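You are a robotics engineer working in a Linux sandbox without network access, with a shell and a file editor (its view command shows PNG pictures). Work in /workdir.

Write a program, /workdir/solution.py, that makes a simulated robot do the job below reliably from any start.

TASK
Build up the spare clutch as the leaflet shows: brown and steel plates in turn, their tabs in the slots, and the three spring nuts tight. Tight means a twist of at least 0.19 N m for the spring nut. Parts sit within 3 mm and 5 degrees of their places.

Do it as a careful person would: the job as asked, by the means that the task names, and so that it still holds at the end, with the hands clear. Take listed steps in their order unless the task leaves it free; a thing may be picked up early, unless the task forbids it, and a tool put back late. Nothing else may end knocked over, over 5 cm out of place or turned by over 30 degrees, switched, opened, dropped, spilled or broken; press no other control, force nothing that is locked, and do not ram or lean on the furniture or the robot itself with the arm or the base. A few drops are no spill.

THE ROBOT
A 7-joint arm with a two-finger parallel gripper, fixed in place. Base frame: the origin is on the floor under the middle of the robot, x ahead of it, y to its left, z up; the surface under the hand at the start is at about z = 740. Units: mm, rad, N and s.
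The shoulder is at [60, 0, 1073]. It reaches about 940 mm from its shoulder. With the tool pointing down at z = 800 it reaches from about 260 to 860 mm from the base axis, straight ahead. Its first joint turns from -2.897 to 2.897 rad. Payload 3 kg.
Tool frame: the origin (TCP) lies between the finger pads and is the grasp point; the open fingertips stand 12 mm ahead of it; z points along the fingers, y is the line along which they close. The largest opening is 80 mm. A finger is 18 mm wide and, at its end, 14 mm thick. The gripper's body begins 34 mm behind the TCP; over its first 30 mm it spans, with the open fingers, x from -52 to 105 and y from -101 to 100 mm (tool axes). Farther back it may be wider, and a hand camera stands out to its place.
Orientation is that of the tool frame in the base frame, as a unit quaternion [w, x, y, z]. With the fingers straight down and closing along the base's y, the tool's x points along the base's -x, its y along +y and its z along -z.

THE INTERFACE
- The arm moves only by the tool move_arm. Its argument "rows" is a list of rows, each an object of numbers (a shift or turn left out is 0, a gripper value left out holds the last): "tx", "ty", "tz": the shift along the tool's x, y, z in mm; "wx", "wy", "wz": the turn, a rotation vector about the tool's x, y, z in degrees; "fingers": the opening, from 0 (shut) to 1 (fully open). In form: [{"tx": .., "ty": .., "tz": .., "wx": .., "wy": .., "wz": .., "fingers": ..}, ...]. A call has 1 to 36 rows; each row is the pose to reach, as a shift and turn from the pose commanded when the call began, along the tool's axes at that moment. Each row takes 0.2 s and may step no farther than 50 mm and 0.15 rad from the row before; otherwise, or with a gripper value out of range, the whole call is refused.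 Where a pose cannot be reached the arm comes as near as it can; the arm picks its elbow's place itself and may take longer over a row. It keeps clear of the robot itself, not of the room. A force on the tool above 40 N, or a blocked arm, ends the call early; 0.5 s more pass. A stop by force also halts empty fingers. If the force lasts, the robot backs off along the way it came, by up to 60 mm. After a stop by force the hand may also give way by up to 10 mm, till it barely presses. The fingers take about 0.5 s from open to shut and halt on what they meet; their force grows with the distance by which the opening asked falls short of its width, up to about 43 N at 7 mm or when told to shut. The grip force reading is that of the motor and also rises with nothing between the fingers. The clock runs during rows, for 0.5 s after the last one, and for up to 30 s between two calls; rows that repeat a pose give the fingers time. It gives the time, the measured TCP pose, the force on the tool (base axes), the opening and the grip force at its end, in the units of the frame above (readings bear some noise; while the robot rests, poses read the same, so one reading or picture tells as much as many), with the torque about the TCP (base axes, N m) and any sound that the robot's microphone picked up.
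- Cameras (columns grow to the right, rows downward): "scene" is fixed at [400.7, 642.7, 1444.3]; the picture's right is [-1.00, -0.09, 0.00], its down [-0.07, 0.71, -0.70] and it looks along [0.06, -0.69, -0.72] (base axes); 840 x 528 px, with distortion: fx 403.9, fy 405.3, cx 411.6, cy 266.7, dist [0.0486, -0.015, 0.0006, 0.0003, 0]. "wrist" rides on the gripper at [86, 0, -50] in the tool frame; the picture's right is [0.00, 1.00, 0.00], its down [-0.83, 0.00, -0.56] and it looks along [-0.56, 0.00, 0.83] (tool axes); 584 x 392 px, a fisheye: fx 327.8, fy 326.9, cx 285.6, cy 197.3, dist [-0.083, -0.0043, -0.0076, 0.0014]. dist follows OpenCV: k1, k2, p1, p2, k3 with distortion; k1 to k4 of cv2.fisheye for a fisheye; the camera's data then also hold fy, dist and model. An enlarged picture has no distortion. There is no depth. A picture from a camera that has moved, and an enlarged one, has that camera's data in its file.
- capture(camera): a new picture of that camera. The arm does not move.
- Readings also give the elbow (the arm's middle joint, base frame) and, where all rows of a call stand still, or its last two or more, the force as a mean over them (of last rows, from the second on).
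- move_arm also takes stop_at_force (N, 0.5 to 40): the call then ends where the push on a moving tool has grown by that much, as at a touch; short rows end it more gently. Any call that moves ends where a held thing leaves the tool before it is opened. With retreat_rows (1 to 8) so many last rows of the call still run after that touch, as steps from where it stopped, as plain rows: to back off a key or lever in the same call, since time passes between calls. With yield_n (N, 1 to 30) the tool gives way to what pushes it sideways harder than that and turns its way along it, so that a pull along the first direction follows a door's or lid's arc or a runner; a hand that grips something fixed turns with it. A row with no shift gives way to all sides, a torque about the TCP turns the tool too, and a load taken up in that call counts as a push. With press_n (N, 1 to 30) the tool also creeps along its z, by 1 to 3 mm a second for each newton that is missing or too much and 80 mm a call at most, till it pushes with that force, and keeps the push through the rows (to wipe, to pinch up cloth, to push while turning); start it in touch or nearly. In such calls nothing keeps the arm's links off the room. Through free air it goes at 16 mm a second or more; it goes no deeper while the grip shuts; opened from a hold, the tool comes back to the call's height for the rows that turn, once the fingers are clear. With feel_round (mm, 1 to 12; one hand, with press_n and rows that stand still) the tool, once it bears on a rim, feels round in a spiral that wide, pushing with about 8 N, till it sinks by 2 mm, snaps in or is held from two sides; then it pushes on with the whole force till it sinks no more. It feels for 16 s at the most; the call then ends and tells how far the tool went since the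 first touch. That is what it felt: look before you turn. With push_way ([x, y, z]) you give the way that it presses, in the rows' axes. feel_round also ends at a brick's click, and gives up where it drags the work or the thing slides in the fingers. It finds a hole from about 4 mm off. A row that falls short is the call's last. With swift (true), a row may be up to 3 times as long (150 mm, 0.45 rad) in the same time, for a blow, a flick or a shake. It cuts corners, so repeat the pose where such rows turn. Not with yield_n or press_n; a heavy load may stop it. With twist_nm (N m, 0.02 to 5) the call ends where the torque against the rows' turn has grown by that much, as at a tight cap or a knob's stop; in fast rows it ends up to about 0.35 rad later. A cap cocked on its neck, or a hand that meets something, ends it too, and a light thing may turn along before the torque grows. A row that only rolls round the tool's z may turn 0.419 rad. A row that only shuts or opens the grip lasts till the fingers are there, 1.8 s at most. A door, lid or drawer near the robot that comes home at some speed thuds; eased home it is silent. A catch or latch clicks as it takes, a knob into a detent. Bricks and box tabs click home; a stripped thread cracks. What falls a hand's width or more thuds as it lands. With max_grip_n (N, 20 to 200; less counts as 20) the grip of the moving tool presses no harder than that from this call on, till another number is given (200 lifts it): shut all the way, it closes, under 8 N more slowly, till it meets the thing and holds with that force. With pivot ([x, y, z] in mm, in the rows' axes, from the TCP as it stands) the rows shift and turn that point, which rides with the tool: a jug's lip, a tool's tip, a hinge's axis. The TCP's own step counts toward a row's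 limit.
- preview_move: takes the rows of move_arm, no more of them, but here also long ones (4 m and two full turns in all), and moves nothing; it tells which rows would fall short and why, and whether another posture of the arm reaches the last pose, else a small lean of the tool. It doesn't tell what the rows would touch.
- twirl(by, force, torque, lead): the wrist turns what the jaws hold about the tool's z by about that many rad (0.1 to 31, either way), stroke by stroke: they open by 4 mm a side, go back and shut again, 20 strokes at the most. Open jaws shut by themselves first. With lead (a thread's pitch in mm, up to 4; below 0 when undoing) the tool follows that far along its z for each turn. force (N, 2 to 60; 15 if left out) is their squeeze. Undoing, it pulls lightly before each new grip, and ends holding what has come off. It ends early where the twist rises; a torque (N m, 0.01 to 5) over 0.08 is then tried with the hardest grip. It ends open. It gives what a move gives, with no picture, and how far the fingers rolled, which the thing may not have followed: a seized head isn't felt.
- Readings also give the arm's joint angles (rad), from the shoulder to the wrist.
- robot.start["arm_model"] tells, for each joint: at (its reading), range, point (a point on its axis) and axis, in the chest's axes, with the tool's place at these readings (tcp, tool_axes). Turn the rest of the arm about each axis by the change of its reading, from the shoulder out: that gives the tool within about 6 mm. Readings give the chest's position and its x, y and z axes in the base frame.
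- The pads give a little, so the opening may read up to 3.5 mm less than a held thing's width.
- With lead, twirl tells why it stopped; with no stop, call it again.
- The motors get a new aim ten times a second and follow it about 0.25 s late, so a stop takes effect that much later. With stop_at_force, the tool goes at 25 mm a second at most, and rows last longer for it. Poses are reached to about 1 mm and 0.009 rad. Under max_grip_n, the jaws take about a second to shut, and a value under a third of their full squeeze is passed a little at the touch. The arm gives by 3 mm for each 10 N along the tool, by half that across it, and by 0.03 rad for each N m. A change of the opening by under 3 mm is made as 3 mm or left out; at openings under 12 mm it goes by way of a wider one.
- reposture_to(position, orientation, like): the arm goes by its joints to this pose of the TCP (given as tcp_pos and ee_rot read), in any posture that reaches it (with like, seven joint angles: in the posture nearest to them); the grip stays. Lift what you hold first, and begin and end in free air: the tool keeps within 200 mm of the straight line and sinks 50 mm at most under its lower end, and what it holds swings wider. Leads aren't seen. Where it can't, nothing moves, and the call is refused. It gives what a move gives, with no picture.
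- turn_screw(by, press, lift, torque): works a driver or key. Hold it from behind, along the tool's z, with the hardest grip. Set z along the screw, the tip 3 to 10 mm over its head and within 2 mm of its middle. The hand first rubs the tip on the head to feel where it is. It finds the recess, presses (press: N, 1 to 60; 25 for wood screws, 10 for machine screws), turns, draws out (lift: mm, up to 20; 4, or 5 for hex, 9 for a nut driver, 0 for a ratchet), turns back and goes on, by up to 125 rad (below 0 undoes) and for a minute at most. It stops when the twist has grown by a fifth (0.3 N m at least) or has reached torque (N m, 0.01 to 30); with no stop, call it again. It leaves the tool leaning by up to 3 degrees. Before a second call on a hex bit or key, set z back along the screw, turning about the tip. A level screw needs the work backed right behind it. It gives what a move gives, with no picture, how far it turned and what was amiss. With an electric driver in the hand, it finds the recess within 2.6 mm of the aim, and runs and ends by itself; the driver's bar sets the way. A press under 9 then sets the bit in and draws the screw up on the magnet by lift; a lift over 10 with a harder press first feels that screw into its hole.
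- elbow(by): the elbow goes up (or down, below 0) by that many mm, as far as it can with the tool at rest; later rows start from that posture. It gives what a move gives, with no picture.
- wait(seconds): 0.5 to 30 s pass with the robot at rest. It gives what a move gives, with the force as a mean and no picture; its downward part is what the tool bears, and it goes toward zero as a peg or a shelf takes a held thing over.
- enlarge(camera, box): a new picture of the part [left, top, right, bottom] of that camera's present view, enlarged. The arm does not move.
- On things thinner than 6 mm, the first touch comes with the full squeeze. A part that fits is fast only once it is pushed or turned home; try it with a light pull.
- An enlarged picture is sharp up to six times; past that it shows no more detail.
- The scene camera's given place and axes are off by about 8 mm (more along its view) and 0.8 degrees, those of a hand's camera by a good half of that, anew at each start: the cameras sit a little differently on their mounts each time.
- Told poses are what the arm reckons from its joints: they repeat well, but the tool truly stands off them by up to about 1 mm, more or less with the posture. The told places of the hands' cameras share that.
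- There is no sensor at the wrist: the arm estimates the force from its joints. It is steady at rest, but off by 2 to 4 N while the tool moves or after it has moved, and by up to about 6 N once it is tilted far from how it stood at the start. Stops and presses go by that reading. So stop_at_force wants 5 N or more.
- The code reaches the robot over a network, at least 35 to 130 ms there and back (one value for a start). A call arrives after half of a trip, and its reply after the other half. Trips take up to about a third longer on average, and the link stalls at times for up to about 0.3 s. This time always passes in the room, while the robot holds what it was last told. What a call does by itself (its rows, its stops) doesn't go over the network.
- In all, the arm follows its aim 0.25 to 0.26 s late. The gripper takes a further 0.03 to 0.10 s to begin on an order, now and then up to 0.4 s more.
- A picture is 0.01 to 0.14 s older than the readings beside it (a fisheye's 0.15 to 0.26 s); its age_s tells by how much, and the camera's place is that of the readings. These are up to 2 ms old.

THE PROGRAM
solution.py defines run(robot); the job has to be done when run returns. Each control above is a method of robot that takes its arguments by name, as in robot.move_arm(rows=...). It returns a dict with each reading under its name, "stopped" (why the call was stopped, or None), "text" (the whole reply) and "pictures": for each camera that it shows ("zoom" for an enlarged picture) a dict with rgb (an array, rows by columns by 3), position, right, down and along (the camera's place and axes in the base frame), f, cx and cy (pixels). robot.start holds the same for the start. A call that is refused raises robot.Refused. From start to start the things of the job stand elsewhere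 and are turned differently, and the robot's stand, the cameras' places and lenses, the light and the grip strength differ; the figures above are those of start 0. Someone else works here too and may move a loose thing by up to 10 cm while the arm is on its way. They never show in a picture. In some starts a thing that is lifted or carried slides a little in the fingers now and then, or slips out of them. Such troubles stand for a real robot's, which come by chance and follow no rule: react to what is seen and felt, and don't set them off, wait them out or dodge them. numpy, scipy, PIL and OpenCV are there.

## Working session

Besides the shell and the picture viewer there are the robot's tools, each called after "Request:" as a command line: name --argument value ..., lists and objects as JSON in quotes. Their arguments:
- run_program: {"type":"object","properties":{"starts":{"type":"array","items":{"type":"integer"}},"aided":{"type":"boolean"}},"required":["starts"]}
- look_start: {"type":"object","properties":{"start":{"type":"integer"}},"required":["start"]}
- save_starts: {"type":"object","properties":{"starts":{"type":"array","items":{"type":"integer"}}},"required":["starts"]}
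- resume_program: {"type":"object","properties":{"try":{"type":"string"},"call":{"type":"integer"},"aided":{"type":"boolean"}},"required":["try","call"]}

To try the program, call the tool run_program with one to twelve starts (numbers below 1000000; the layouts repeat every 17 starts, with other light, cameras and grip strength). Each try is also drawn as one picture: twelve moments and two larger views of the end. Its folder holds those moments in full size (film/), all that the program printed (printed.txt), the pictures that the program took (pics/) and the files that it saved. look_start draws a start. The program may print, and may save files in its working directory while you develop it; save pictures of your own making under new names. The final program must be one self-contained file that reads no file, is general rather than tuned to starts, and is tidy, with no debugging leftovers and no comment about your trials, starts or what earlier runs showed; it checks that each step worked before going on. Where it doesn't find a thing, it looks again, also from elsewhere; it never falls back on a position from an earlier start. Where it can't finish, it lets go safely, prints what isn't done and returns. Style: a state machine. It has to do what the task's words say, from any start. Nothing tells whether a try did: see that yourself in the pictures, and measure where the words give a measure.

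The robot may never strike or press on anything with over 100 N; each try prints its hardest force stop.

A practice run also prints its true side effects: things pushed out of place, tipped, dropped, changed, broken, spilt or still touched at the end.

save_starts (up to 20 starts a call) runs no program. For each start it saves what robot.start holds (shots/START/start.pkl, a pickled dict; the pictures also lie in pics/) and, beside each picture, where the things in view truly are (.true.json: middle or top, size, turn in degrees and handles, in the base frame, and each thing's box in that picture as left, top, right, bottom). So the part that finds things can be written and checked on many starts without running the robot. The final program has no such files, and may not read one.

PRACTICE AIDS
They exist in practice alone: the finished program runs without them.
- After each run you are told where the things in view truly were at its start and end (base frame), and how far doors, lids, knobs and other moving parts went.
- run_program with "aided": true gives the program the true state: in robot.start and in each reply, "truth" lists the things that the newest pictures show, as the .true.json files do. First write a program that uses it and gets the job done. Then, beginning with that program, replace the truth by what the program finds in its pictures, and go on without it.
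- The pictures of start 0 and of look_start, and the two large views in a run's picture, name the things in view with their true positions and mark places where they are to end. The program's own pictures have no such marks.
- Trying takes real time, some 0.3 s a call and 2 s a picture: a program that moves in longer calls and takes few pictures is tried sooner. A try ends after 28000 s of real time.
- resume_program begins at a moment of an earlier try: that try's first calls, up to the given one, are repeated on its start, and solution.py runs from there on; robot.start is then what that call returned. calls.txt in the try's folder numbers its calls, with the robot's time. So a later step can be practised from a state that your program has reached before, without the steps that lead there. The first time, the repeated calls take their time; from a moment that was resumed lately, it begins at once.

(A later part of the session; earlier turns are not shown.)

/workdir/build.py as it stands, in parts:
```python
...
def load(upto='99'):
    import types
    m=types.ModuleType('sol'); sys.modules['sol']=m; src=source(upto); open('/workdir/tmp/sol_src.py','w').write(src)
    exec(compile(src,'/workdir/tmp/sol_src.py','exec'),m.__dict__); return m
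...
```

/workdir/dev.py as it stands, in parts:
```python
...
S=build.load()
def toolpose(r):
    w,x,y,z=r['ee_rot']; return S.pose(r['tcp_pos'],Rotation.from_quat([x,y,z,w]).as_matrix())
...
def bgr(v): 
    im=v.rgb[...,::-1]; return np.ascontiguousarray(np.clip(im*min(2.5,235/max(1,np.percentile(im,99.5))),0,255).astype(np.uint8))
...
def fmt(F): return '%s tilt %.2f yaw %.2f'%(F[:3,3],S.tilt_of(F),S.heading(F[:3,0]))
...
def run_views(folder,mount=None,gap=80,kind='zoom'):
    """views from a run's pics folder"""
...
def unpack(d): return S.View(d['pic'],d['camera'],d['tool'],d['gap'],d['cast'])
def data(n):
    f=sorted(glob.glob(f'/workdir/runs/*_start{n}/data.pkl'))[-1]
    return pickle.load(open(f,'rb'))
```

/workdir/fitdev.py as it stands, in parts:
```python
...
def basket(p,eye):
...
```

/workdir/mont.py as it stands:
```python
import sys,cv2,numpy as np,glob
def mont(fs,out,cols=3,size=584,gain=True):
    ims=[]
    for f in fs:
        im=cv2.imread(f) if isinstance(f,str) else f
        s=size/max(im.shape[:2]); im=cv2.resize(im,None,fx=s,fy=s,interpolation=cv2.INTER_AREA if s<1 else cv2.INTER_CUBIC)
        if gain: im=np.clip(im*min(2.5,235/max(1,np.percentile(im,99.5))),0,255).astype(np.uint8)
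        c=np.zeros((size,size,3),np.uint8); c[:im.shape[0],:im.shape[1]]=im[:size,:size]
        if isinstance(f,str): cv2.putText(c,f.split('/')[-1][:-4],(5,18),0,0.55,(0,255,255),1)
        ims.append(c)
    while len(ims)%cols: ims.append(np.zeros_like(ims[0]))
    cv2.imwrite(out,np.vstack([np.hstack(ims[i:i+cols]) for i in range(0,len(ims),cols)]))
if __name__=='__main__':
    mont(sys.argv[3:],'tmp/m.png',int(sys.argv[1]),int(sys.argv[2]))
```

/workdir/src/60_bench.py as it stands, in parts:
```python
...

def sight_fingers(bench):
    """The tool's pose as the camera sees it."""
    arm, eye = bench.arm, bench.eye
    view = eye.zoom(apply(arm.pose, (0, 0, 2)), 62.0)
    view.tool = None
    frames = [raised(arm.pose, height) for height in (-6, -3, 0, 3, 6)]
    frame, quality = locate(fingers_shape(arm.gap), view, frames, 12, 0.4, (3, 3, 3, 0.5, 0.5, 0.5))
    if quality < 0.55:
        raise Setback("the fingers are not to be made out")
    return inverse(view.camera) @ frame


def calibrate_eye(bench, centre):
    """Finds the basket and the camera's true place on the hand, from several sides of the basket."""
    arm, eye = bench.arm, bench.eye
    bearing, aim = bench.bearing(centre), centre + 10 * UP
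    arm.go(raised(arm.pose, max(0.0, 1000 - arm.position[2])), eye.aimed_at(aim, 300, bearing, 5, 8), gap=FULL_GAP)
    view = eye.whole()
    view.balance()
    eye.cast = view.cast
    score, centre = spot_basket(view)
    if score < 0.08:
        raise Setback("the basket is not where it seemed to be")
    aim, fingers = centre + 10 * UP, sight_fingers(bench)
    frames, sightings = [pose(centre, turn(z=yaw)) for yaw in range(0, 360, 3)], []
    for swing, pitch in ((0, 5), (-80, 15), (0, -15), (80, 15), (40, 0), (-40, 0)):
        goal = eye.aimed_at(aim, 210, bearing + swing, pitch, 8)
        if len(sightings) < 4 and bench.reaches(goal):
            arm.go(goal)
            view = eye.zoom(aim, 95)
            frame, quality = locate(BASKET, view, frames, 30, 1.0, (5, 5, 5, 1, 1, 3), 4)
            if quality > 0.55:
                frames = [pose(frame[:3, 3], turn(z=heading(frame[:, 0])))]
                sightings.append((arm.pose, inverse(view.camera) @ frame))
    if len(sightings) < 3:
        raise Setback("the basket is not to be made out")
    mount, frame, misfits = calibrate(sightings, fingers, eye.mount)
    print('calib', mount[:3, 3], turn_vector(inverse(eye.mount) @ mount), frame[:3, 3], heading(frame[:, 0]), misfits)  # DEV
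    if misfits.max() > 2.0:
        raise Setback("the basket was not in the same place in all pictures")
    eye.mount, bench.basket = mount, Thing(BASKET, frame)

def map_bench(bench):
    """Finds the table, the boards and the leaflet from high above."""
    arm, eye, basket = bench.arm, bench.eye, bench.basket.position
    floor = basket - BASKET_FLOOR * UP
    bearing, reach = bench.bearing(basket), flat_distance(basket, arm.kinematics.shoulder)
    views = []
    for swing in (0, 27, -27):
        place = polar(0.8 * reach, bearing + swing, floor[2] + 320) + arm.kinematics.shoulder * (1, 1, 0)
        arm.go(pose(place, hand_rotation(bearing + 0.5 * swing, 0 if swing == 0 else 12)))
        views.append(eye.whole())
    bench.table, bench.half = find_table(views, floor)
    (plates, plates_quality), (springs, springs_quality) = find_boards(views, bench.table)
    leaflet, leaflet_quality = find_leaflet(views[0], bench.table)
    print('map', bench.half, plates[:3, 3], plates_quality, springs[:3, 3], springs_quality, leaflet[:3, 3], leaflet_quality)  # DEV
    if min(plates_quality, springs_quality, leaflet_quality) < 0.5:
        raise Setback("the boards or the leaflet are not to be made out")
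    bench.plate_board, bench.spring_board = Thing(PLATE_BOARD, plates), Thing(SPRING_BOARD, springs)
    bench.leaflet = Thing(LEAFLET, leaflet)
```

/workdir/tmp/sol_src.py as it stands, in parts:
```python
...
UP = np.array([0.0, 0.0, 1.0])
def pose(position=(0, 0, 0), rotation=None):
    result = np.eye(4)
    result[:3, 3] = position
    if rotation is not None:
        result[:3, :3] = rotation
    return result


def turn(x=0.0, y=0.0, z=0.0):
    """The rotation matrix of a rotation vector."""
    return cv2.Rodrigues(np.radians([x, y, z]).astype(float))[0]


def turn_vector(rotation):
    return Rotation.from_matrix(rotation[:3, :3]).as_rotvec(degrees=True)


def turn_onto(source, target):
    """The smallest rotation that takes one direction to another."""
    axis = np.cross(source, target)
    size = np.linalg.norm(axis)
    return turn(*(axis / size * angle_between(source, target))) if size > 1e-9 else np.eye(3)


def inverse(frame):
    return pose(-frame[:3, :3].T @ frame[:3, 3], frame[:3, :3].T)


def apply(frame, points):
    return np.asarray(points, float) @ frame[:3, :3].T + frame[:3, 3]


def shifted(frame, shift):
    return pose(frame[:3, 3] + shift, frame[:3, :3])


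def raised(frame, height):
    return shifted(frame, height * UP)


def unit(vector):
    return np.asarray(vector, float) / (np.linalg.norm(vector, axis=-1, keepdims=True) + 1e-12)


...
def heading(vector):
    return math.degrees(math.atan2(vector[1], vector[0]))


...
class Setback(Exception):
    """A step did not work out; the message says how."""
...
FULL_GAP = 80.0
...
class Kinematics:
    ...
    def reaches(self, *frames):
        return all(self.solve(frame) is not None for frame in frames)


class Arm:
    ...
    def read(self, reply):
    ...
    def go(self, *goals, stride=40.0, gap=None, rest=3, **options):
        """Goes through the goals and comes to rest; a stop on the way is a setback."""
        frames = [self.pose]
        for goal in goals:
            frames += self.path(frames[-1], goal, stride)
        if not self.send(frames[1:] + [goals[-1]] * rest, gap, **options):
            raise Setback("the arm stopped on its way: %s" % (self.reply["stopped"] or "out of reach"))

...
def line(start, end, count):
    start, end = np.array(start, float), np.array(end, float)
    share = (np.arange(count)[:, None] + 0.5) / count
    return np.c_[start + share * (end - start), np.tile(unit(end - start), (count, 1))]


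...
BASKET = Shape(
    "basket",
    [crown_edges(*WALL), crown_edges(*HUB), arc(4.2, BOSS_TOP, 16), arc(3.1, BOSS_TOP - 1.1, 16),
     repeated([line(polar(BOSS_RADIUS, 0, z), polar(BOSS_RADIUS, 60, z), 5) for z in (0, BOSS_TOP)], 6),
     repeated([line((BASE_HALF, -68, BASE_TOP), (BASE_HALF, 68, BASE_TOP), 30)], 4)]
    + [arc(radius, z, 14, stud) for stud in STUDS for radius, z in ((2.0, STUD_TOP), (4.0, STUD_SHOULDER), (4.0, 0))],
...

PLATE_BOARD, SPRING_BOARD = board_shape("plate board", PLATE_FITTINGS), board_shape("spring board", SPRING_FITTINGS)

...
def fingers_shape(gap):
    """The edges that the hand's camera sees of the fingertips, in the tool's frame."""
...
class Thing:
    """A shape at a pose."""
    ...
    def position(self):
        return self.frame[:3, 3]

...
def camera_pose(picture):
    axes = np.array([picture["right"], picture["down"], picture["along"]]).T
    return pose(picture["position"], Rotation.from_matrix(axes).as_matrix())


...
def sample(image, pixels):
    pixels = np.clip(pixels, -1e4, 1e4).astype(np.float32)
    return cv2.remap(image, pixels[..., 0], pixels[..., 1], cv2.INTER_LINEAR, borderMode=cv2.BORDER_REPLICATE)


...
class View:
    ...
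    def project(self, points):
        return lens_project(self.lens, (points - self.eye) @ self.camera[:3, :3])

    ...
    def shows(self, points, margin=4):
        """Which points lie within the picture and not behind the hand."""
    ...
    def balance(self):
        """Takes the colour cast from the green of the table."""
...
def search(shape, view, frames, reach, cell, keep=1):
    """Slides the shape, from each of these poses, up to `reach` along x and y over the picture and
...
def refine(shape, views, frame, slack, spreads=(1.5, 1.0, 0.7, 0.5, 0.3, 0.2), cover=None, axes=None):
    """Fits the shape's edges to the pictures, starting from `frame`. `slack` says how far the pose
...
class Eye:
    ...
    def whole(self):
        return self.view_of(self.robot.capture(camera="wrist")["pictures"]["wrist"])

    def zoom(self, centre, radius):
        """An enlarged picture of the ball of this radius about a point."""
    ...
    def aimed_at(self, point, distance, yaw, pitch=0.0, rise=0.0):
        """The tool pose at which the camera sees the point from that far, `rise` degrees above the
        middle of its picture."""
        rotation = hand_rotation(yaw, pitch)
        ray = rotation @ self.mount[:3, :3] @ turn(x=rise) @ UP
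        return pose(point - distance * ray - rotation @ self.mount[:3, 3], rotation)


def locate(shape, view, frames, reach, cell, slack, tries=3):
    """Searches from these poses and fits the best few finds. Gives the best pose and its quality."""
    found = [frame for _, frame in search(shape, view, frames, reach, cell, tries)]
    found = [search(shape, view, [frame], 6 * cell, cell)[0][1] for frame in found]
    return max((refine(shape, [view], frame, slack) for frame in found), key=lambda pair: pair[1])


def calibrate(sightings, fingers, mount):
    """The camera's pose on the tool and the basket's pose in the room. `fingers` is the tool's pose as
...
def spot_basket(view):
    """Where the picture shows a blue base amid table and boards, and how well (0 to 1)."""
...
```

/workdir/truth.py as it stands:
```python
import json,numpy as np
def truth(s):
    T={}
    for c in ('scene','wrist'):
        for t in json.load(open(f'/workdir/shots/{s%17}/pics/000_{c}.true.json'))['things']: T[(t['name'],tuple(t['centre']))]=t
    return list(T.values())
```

View /workdir/tmp/m.png

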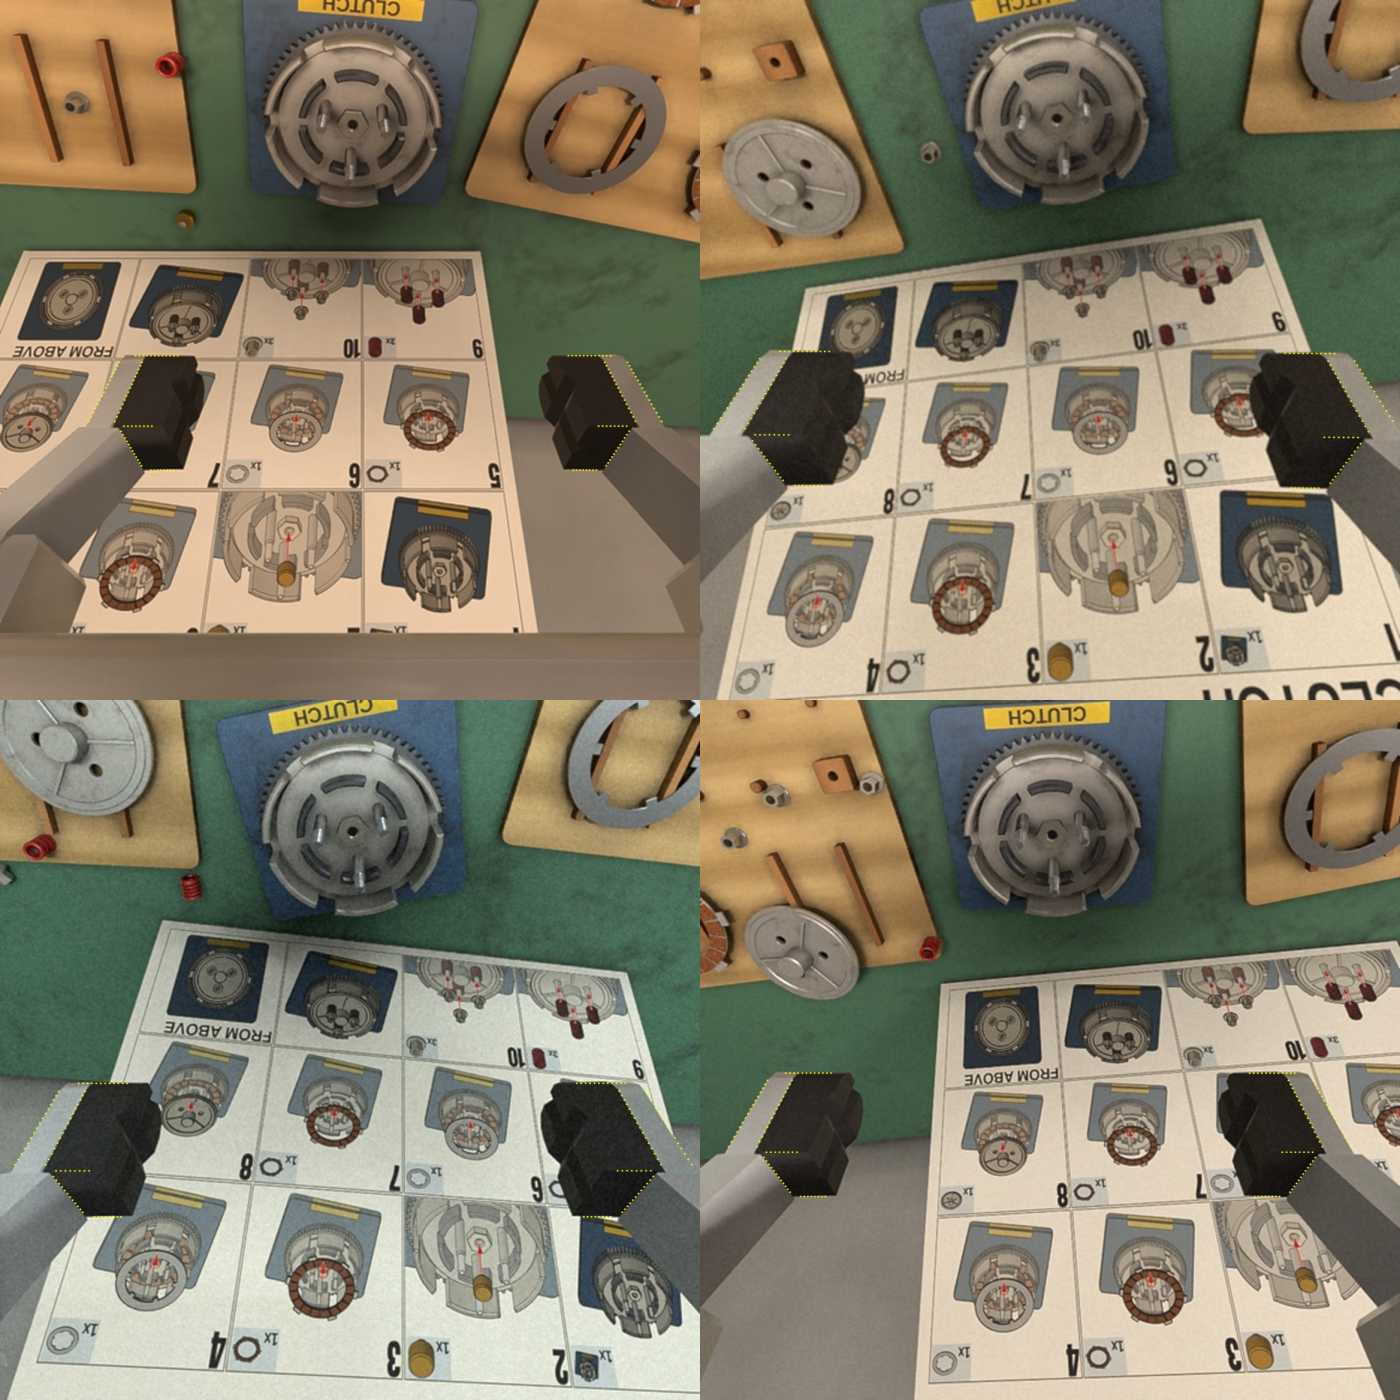

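```bash
cd /workdir && cat > t4.py <<'EOF'
from dev import *
import glob
ims=[]
for n in range(17):
    f=sorted(glob.glob(f'runs/01[678]_start{n}'))[-1]
    V,nom=run_views(f); ks=sorted(V); v=V[ks[0]]; T=v.tool; v.tool=None
    t=time.time()
    frames=[S.raised(T,h) for h in np.arange(-20,20.1,1.0)]
    sh=S.fingers_shape(80)
    found=S.search(sh,v,frames,24,0.4,8)
    res=[S.refine(sh,[v],fr,(3,3,3,0.5,0.5,0.5)) for s,fr in found]
    print(n,[('%.2f/%.2f'%(s,q)) for (s,_),(fr,q) in zip(found,res)])
    fr,q=max(res,key=lambda p:p[1])
    fingers=S.inverse(v.camera)@fr
    mount=S.pose(nom[:3,3]-(S.inverse(T)@fr)[:3,3],nom[:3,:3])
    if len(ks)<5: continue
    b=[t for t in truth(n) if 'basket' in t['name']][0]; c=np.array(b['centre'],float); c[2]=784
    frames=[S.pose(c+(5,-5,0),S.turn(z=yaw)) for yaw in range(0,360,3)]; si=[];qs=[]
    for k in ks[1:5]:
        v=V[k]; v.camera=v.tool@mount
        frame,q=S.locate(S.BASKET,v,frames,30,1.0,(5,5,5,1,1,3),4); qs.append(round(q,2))
        frames=[S.pose(frame[:3,3],S.turn(z=S.heading(frame[:,0])))]
        si.append((v.tool,S.inverse(v.camera)@frame))
    m,fr,mis=S.calibrate(si,fingers,mount)
    print('    ',qs,mis,fr[:3,3]-c,S.heading(fr[:,0]),b['yaw'],m[:3,3]-mount[:3,3],S.turn_vector(S.inverse(mount)@m))
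EOF
python3 t4.py
```

```text
0 ['0.61/0.90', '0.55/0.90', '0.46/0.90', '0.44/0.58', '0.44/0.59', '0.38/0.58', '0.37/0.90', '0.37/0.32']
     [0.74, 0.72, 0.73, 0.75] [0.18 0.34 0.49 0.38] [-0.62 -0.51  0.31] 0.16817532861778065 -180.0 [-0.21  0.06 -0.37] [0.24 0.09 0.29]
1 ['0.72/0.89', '0.70/0.89', '0.54/0.57', '0.47/0.55', '0.47/0.58', '0.46/0.89', '0.41/0.59', '0.40/0.55']
     [0.76, 0.77, 0.72, 0.77] [0.37 0.8  0.33 0.92] [-1.33 -0.01 -0.02] 133.1172477714848 -47.0 [0.11 0.03 0.14] [-0.08  0.01  0.12]
2 ['0.55/0.51', '0.54/0.84', '0.51/0.85', '0.51/0.55', '0.46/0.52', '0.39/0.84', '0.38/0.34', '0.37/0.48']
     [0.69, 0.68, 0.64, 0.7] [0.54 1.07 0.32 1.44] [-0.57 -1.   -1.59] 132.95620080441003 -47.0 [-0.12 -0.2  -0.21] [ 0.15  0.07 -0.08]
3 ['0.47/0.90', '0.43/0.45', '0.42/0.42', '0.42/0.44', '0.40/0.57', '0.40/0.90', '0.38/0.90', '0.38/0.58']
     [0.77, 0.78, 0.74, 0.79] [0.51 2.06 0.29 1.71] [ 0.47 -0.55 -1.23] 132.73629522050598 -48.0 [0.28 0.09 0.49] [-0.36 -0.1  -0.15]
4 ['0.46/0.59', '0.42/0.91', '0.41/0.91', '0.40/0.59', '0.39/0.91', '0.36/0.40', '0.35/0.46', '0.35/0.33']
     [0.75, 0.71, 0.72, 0.75] [0.24 1.6  0.21 1.66] [-1.42 -0.55 -0.35] 44.45776616763565 -136.0 [0.19 0.18 0.29] [-0.21 -0.03  0.26]
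5 ['0.43/0.36', '0.41/0.55', '0.41/0.36', '0.41/0.32', '0.41/0.35', '0.40/0.88', '0.40/0.53', '0.40/0.34']
     [0.75, 0.76, 0.75, 0.78] [0.18 0.51 0.81 0.81] [-0.85  0.31 -0.01] 146.54963951272455 -34.0 [-0.03  0.03 -0.11] [ 0.09 -0.03 -0.  ]
6 ['0.50/0.88', '0.49/0.59', '0.46/0.88', '0.40/0.30', '0.40/0.88', '0.39/0.46', '0.38/0.40', '0.37/0.32']
     [0.71, 0.71, 0.69, 0.75] [0.35 0.48 0.62 0.85] [ 0.46  0.37 -0.16] 143.87512323023014 -36.0 [-0.1  -0.51 -0.21] [0.16 0.61 0.59]
7 ['0.79/0.89', '0.58/0.88', '0.56/0.54', '0.55/0.56', '0.49/0.54', '0.40/0.33', '0.40/0.30', '0.38/0.38']
     [0.72, 0.74, 0.67, 0.75] [0.45 1.26 0.26 0.92] [ 0.45 -0.81 -1.05] 89.78851719987127 -90.0 [0.55 0.03 0.91] [-0.64 -0.05 -0.01]
8 ['0.46/0.89', '0.46/0.40', '0.45/0.41', '0.44/0.89', '0.42/0.33', '0.42/0.41', '0.42/0.44', '0.42/0.89']
     [0.78, 0.77, 0.72, 0.8] [0.4  1.14 0.37 0.92] [-0.32  1.32 -0.1 ] 135.52457607572345 -44.0 [ 0.18 -0.04  0.3 ] [-0.18  0.09  0.07]
9 ['0.57/0.90', '0.52/0.90', '0.50/0.54', '0.49/0.56', '0.46/0.90', '0.43/0.42', '0.41/0.55', '0.41/0.39']
     [0.75, 0.77, 0.74, 0.78] [0.32 1.17 0.56 0.91] [0.58 1.1  0.12] 133.0463441397714 -47.0 [-0.04  0.04 -0.11] [ 0.08 -0.05 -0.11]
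10 ['0.37/0.40', '0.35/0.84', '0.34/0.57', '0.34/0.33', '0.34/0.41', '0.34/0.64', '0.34/0.32', '0.34/0.35']
11 ['0.67/0.88', '0.54/0.88', '0.48/0.88', '0.46/0.48', '0.45/0.58', '0.43/0.58', '0.39/0.30', '0.39/0.25']
     [0.71, 0.75, 0.69, 0.76] [0.23 1.16 0.83 0.79] [-0.4   0.9   0.35] 81.05010808352691 -99.0 [-0.25 -0.28 -0.52] [0.35 0.27 0.18]
12 ['0.43/0.44', '0.39/0.38', '0.38/0.42', '0.38/0.38', '0.38/0.39', '0.37/0.86', '0.37/0.37', '0.35/0.45']
     [0.75, 0.74, 0.73, 0.79] [0.22 1.45 0.53 1.12] [-0.37  0.53 -0.5 ] -167.72894480430267 12.0 [-0.01  0.13 -0.06] [ 0.05 -0.07 -0.02]
13 ['0.33/0.32', '0.32/0.53', '0.32/0.37', '0.32/0.44', '0.32/0.79', '0.31/0.59', '0.31/0.35', '0.31/0.40']
14 ['0.68/0.92', '0.63/0.92', '0.55/0.92', '0.51/0.59', '0.45/0.53', '0.45/0.55', '0.42/0.48', '0.42/0.34']
     [0.79, 0.81, 0.77, 0.81] [0.25 0.52 0.48 0.58] [-0.32  0.75  0.14] 83.81179367243986 -96.0 [-0.46 -0.28 -0.8 ] [ 0.54 -0.04 -0.44]
15 ['0.57/0.90', '0.51/0.90', '0.45/0.90', '0.44/0.50', '0.41/0.54', '0.40/0.37', '0.37/0.36', '0.37/0.90']
     [0.77, 0.78, 0.76, 0.79] [0.45 1.4  0.55 0.69] [ 2.45 -0.32  0.78] 138.12894229894266 -42.0 [ 0.3  -0.08  0.55] [-0.39 -0.01 -0.18]
16 ['0.44/0.87', '0.43/0.87', '0.40/0.59', '0.40/0.59', '0.38/0.53', '0.37/0.87', '0.37/0.45', '0.37/0.71']
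     [0.77, 0.79, 0.73, 0.79] [0.29 0.68 0.19 0.94] [ 0.28 -0.39 -0.15] 127.75452763442917 -52.0 [0.29 0.02 0.65] [-0.45 -0.04 -0.01]
```

```bash
cd /workdir && cat > t5.py <<'EOF'
from dev import *
D=data(3)
st=pickle.load(open('shots/3/start.pkl','rb'))
print(st['ee_rot'],st['tcp_pos'])
nom=S.inverse(toolpose(st))@S.camera_pose(st['pictures']['wrist']); print(nom)
for d in D['survey']:
    m=S.inverse(d['tool'])@S.camera_pose(d['pic']); print(m[:3,3],S.turn_vector(S.inverse(nom)@m))
EOF
python3 t5.py
```

```text
[0.0, -0.001, 1.0, -0.002] [172.8, 341.6, 1086.3]
[[  0.    -0.83  -0.56  85.4 ]
 [  1.    -0.     0.     1.27]
 [ -0.    -0.56   0.83 -51.01]
 [  0.     0.     0.     1.  ]]
[ 84.87   0.36 -51.37] [ 0.02 -0.16 -0.05]
[ 85.64   0.5  -51.2 ] [-0.1  -0.01 -0.15]
[ 85.32   0.25 -51.58] [-0.03 -0.1  -0.16]
[ 85.06  -0.37 -51.55] [-0.02 -0.15 -0.09]
[ 85.46   0.53 -51.63] [ 0.01 -0.11 -0.15]
[ 85.17   0.18 -51.19] [-0.04 -0.1  -0.01]
[ 86.67  -1.34 -50.88] [ 0.06 -0.2  -0.17]
[ 86.38  -1.06 -50.85] [ 0.03 -0.25 -0.17]
[ 87.21  -0.58 -50.97] [ 0.16 -0.25 -0.14]
```

```bash
cd /workdir && cat > t4.py <<'EOF'
from dev import *
import glob
ims=[]
for n in range(17):
    f=sorted(glob.glob(f'runs/01[678]_start{n}'))[-1]
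    V,nom=run_views(f); ks=sorted(V); v=V[ks[0]]; T=v.tool; v.tool=None
    t=time.time()
    ray=S.unit(T[:3,3]-v.eye)
    frames=[S.shifted(T,ray*h) for h in np.arange(-26,26.1,1.0)]
    sh=S.fingers_shape(80)
    found=S.search(sh,v,frames,14,0.4,8)
    found=[S.search(sh,v,[f],2.4,0.4)[0] for _,f in found]
    res=[S.refine(sh,[v],fr,(3,3,3,0.5,0.5,0.5)) for s,fr in found]
    fr,q=max(res,key=lambda p:p[1])
    print(n,[('%.2f/%.2f'%(s,q)) for (s,_),(fr,q) in zip(found,res)],(fr[:3,3]-v.eye)@v.camera[:3,:3]-(T[:3,3]-v.eye)@v.camera[:3,:3])
EOF
python3 t4.py
```

```text
0 ['0.79/0.90', '0.75/0.90', '0.70/0.90', '0.58/0.90', '0.57/0.90', '0.57/0.58', '0.54/0.59', '0.52/0.58'] [-5.63 -1.49  0.98]
1 ['0.83/0.89', '0.79/0.89', '0.77/0.90', '0.61/0.90', '0.59/0.53', '0.57/0.55', '0.60/0.60', '0.56/0.53'] [0.76 0.86 4.52]
2 ['0.83/0.84', '0.83/0.84', '0.67/0.85', '0.69/0.84', '0.63/0.52', '0.62/0.52', '0.58/0.60', '0.55/0.55'] [-2.72 -4.26 -1.44]
3 ['0.80/0.90', '0.77/0.90', '0.62/0.90', '0.56/0.90', '0.56/0.58', '0.53/0.90', '0.55/0.58', '0.51/0.59'] [-0.62 -1.36 -3.73]
4 ['0.73/0.91', '0.76/0.91', '0.59/0.91', '0.64/0.91', '0.58/0.57', '0.55/0.59', '0.51/0.91', '0.53/0.59'] [-1.04 -3.55 -3.06]
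5 ['0.81/0.88', '0.82/0.88', '0.65/0.88', '0.57/0.88', '0.63/0.53', '0.59/0.53', '0.57/0.89', '0.54/0.55'] [-0.59 -1.7  -6.51]
6 ['0.70/0.88', '0.65/0.88', '0.67/0.88', '0.62/0.88', '0.55/0.88', '0.50/0.88', '0.54/0.58', '0.54/0.59'] [-0.21  0.22  0.13]
7 ['0.79/0.88', '0.84/0.88', '0.71/0.89', '0.58/0.88', '0.63/0.56', '0.59/0.54', '0.56/0.59', '0.54/0.56'] [ 0.31 -1.14 -0.5 ]
8 ['0.88/0.89', '0.83/0.89', '0.72/0.89', '0.65/0.89', '0.65/0.61', '0.62/0.60', '0.57/0.60', '0.50/0.61'] [3.99 5.   1.11]
9 ['0.83/0.90', '0.75/0.90', '0.73/0.90', '0.58/0.90', '0.60/0.55', '0.60/0.55', '0.55/0.56', '0.53/0.90'] [ 6.15 -2.47  0.64]
10 ['0.74/0.84', '0.80/0.84', '0.68/0.84', '0.48/0.36', '0.51/0.84', '0.52/0.56', '0.46/0.42', '0.51/0.53'] [  0.54  -0.9  -12.55]
11 ['0.85/0.88', '0.81/0.88', '0.72/0.88', '0.59/0.88', '0.62/0.60', '0.63/0.60', '0.55/0.88', '0.54/0.59'] [-1.96  1.46 -0.62]
12 ['0.80/0.86', '0.66/0.86', '0.30/0.38', '0.31/0.35', '0.26/0.35', '0.29/0.35', '0.31/0.38', '0.30/0.36'] [ 0.87  6.89 -3.36]
13 ['0.15/0.35', '0.30/0.38', '0.14/0.36', '0.31/0.35', '0.30/0.39', '0.12/0.37', '0.32/0.37', '0.13/0.33'] [ 9.63 10.11  4.17]
14 ['0.80/0.92', '0.76/0.92', '0.65/0.92', '0.66/0.92', '0.58/0.61', '0.59/0.61', '0.56/0.62', '0.54/0.53'] [ 0.75 -0.03  1.58]
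15 ['0.84/0.90', '0.79/0.90', '0.68/0.90', '0.64/0.90', '0.56/0.50', '0.57/0.50', '0.47/0.90', '0.54/0.58'] [4.65 1.02 1.52]
16 ['0.82/0.87', '0.88/0.87', '0.59/0.87', '0.43/0.88', '0.56/0.87', '0.70/0.88', '0.40/0.50', '0.61/0.59'] [-1.52  6.26 -5.91]
```

```bash
cd /workdir && cat > t4.py <<'EOF'
from dev import *
import glob
ims=[]
for n in range(17):
    f=sorted(glob.glob(f'runs/01[678]_start{n}'))[-1]
    V,nom=run_views(f); ks=sorted(V); v=V[ks[0]]; T=v.tool; v.tool=None
    t=time.time()
    up=S.pose(rotation=S.turn_onto(T[:3,3]-v.eye,-S.UP))
    v.camera=up@v.camera; T=up@T
    frames=[S.raised(T,h) for h in np.arange(-26,26.1,1.0)]
    sh=S.fingers_shape(80)
    found=S.search(sh,v,frames,20,0.4,5)
    found=[S.search(sh,v,[f],2.4,0.4)[0] for _,f in found]
    res=[S.refine(sh,[v],fr,(3,3,3,0.5,0.5,0.5)) for s,fr in found]
    fr,q=max(res,key=lambda p:p[1])
    print(n,[('%.2f/%.2f'%(s,q)) for (s,_),(fr,q) in zip(found,res)],(fr[:3,3]-v.eye)@v.camera[:3,:3]-(T[:3,3]-v.eye)@v.camera[:3,:3],round(time.time()-t,1))
EOF
python3 t4.py
```

```text
0 ['0.84/0.90', '0.78/0.90', '0.62/0.90', '0.56/0.58', '0.59/0.58'] [-5.63 -1.49  0.98] 0.8
1 ['0.83/0.89', '0.82/0.89', '0.61/0.60', '0.63/0.89', '0.57/0.90'] [0.76 0.86 4.53] 0.8
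2 ['0.85/0.84', '0.77/0.84', '0.70/0.84', '0.64/0.52', '0.59/0.84'] [-2.72 -4.26 -1.44] 0.8
3 ['0.81/0.90', '0.68/0.90', '0.59/0.58', '0.64/0.90', '0.55/0.90'] [-0.61 -1.36 -3.74] 0.8
4 ['0.80/0.91', '0.74/0.91', '0.60/0.58', '0.59/0.58', '0.54/0.58'] [-1.04 -3.55 -3.06] 0.8
5 ['0.81/0.89', '0.80/0.88', '0.62/0.53', '0.59/0.89', '0.57/0.53'] [-0.59 -1.7  -6.51] 0.8
6 ['0.75/0.88', '0.68/0.88', '0.56/0.58', '0.55/0.50', '0.59/0.88'] [-0.21  0.21  0.12] 0.8
7 ['0.83/0.88', '0.68/0.89', '0.78/0.89', '0.64/0.56', '0.61/0.56'] [ 0.31 -1.14 -0.5 ] 0.8
8 ['0.90/0.89', '0.81/0.89', '0.75/0.89', '0.63/0.61', '0.64/0.57'] [3.99 5.   1.1 ] 0.8
9 ['0.83/0.90', '0.83/0.90', '0.62/0.55', '0.59/0.54', '0.57/0.90'] [ 6.15 -2.47  0.64] 0.8
10 ['0.81/0.84', '0.74/0.84', '0.63/0.57', '0.54/0.57', '0.55/0.84'] [  0.53  -0.9  -12.55] 0.8
11 ['0.86/0.88', '0.77/0.88', '0.73/0.88', '0.62/0.58', '0.63/0.58'] [-1.96  1.45 -0.62] 0.8
12 ['0.79/0.86', '0.68/0.86', '0.62/0.54', '0.58/0.54', '0.70/0.86'] [ 0.87  6.89 -3.36] 0.8
13 ['0.35/0.79', '0.24/0.56', '0.50/0.79', '0.20/0.48', '0.55/0.55'] [  0.83   5.78 -11.99] 0.7
14 ['0.82/0.92', '0.81/0.92', '0.60/0.60', '0.60/0.92', '0.58/0.60'] [ 0.75 -0.03  1.57] 0.8
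15 ['0.83/0.90', '0.77/0.90', '0.60/0.52', '0.67/0.90', '0.56/0.90'] [4.65 1.02 1.52] 0.8
16 ['0.80/0.87', '0.87/0.87', '0.58/0.56', '0.62/0.55', '0.59/0.87'] [-1.53  6.26 -5.91] 0.8
```

```bash
cd /workdir && python3 - <<'EOF'
import re
s=open('src/60_bench.py').read()
old=s[s.index('def sight_fingers'):s.index('def map_bench')]
new='''def sight_fingers(bench):
    """The tool's pose as the camera sees it, and the quality of that fit."""
    arm = bench.arm
    view = bench.eye.zoom(apply(arm.pose, (0, 0, 2)), 72.0)
    from_above = pose(rotation=turn_onto(arm.position - view.eye, -UP))
    view.camera, view.tool = from_above @ view.camera, None
    frames = [raised(from_above @ arm.pose, height) for height in sorted(range(-26, 27), key=abs)]
    frame, quality = locate(fingers_shape(arm.gap), view, frames, 20, 0.4, (3, 3, 3, 0.5, 0.5, 0.5), 6)
    return inverse(view.camera) @ frame, quality


def calibrate_eye(bench, centre):
    """Finds the basket and the camera's true place on the hand, from several sides of the basket."""
    arm, eye = bench.arm, bench.eye
    bearing = bench.bearing(centre)
    arm.go(raised(arm.pose, max(0.0, 1000 - arm.position[2])), gap=FULL_GAP)
    for swing in (0, 40, -40):
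        arm.go(eye.aimed_at(centre + 10 * UP, 300, bearing + swing, 5, 8))
        fingers, quality = sight_fingers(bench)
        if quality > 0.7:
            break
    else:
        raise Setback("the fingers are not to be made out")
    eye.mount = pose(-eye.mount[:3, :3] @ fingers[:3, 3], eye.mount[:3, :3])
    view = eye.whole()
    view.balance()
    eye.cast = view.cast
    score, centre = spot_basket(view)
    if score < 0.08:
        raise Setback("the basket is not where it seemed to be")
    aim, sightings = centre + 10 * UP, []
    frames = [pose(centre, turn(z=yaw)) for yaw in range(0, 360, 3)]
    for swing, pitch in ((0, 5), (-80, 15), (0, -15), (80, 15), (40, 0), (-40, 0), (-60, 10), (60, 10)):
        goal = eye.aimed_at(aim, 210, bearing + swing, pitch, 8)
        if not bench.reaches(goal):
            continue
        arm.go(goal)
        view = eye.zoom(aim, 95)
        frame, quality = locate(BASKET, view, frames, 30, 1.0, (5, 5, 5, 1, 1, 3), 4)
        if quality > 0.55:
            frames = [pose(frame[:3, 3], turn(z=heading(frame[:, 0])))]
            sightings.append((arm.pose, inverse(view.camera) @ frame))
        if len(sightings) == 4:
            mount, frame, misfits = calibrate(sightings, fingers, eye.mount)
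            print('calib', mount[:3, 3], turn_vector(inverse(eye.mount) @ mount), frame[:3, 3], heading(frame[:, 0]), misfits)  # DEV
            if misfits.max() < 1.0:
                eye.mount, bench.basket = mount, Thing(BASKET, frame)
                return
            del sightings[misfits.argmax()]
    raise Setback("the basket is not to be made out")


'''
open('src/60_bench.py','w').write(s.replace(old,new))
EOF
cat > t5.py <<'EOF'
from dev import *
ims=[]
for n in (0,1,3,5,8,9,11,15):
    D=data(n)
    for name,c,yaw,tilt,vs in D['parts']:
        if 'plate' in name: continue
        if 'pusher' in name or tilt>5 or (n in(0,11) and len(ims)%4==0):
            for d in vs:
                im=bgr(unpack(d)); cv2.putText(im,f'{n} {tilt}',(5,40),0,1.3,(0,255,255),2); ims.append(im)
print(len(ims))
mont(ims[:48],'tmp/m.png',8,230)
EOF
python3 t5.py
```

```text
36
```

View /workdir/tmp/m.png

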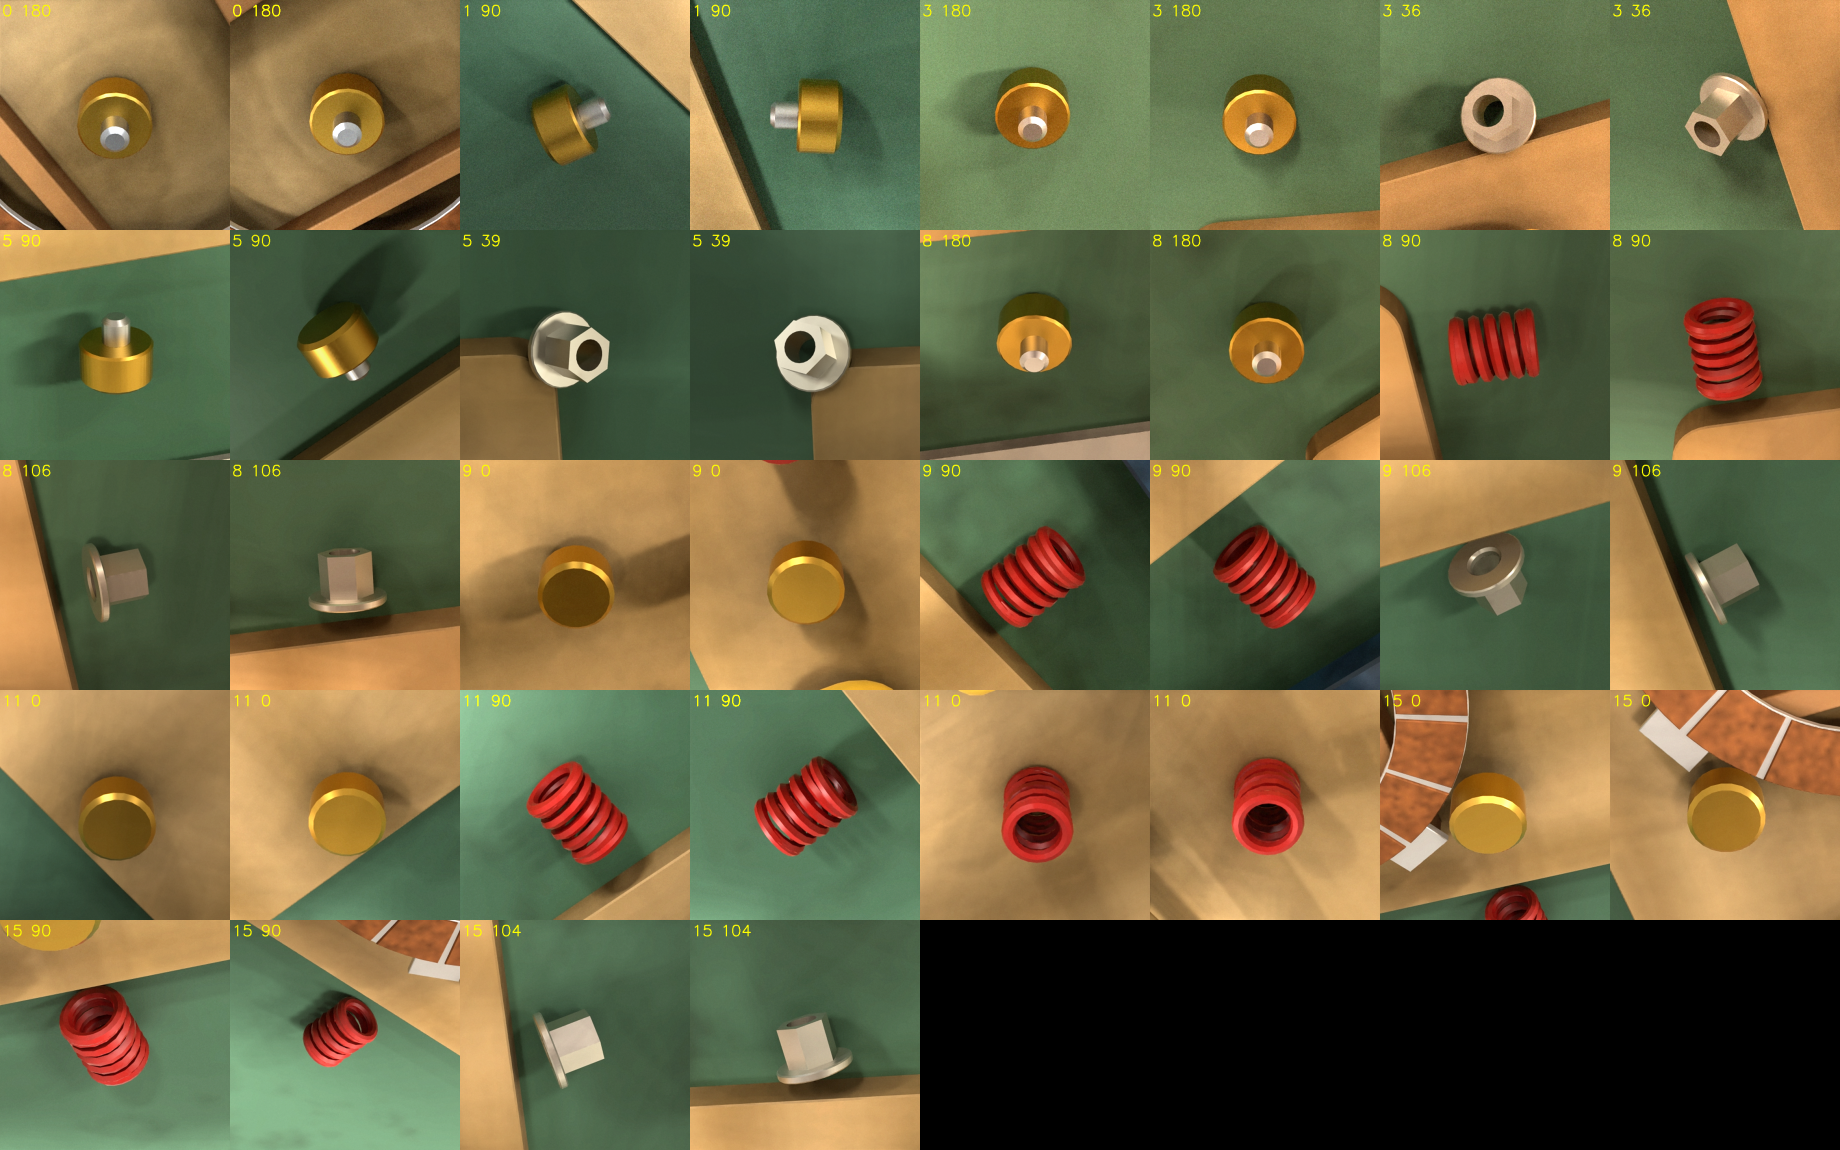

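```bash
cd /workdir && cat > t5.py <<'EOF'
from dev import *
ims=[]
for n in (8,0,5):
    D=data(n); V=[unpack(d) for d in D['survey']]
    B,q=S.refine(S.SPRING_BOARD,V,D['things']['spring board'],(3,3,1,0.1,0.1,1),(3,2,1.5,1,0.7,0.5))
    print(n,fmt(B),q,fmt(D['things']['spring board']))
    u,w=np.meshgrid(np.arange(-100,170,0.2),np.arange(-145,-90,0.2))
    P=S.apply(B,np.stack([u,w,15-np.clip(u+25,0,200)*0.04],-1))
    for v in sorted(V,key=lambda v:-v.shows(P[::10,::10]).mean())[:2]:
        im=S.sample(bgr(v),v.project(P)); print(S.apply(S.inverse(B),v.eye))
        for x in range(-100,170,10):
            cv2.line(im,((x+100)*5,0),((x+100)*5,12 if x%50 else 275),(255,255,0),1); cv2.putText(im,str(x),((x+100)*5,24),0,0.35,(255,255,255),1)
        for y in range(-140,-90,10): cv2.line(im,(0,(y+145)*5),(1350,(y+145)*5),(255,255,0),1)
        ims.append(im)
cv2.imwrite('tmp/m.png',np.vstack(ims))
EOF
python3 t5.py
```

```text
8 [658.44 277.31 748.68] tilt 0.05 yaw -43.34 0.6982668239554096 [657.9  276.11 748.75] tilt 0.02 yaw -43.32
[ -16.45 -198.11  268.71]
[ -8.23 -24.64 268.92]
0 [ 515.21 -267.96  748.73] tilt 0.08 yaw -90.04 0.5941764831548724 [ 514.52 -268.05  749.32] tilt 0.01 yaw -89.95
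[ -15.87 -193.88  269.92]
[-10.56 -22.14 269.37]
5 [588.65 280.99 748.27] tilt 0.12 yaw -44.93 0.6232809404412519 [587.99 279.91 748.75] tilt 0.02 yaw -44.82
[  -9.41 -199.73  268.92]
[ -7.05 -26.22 269.11]
```

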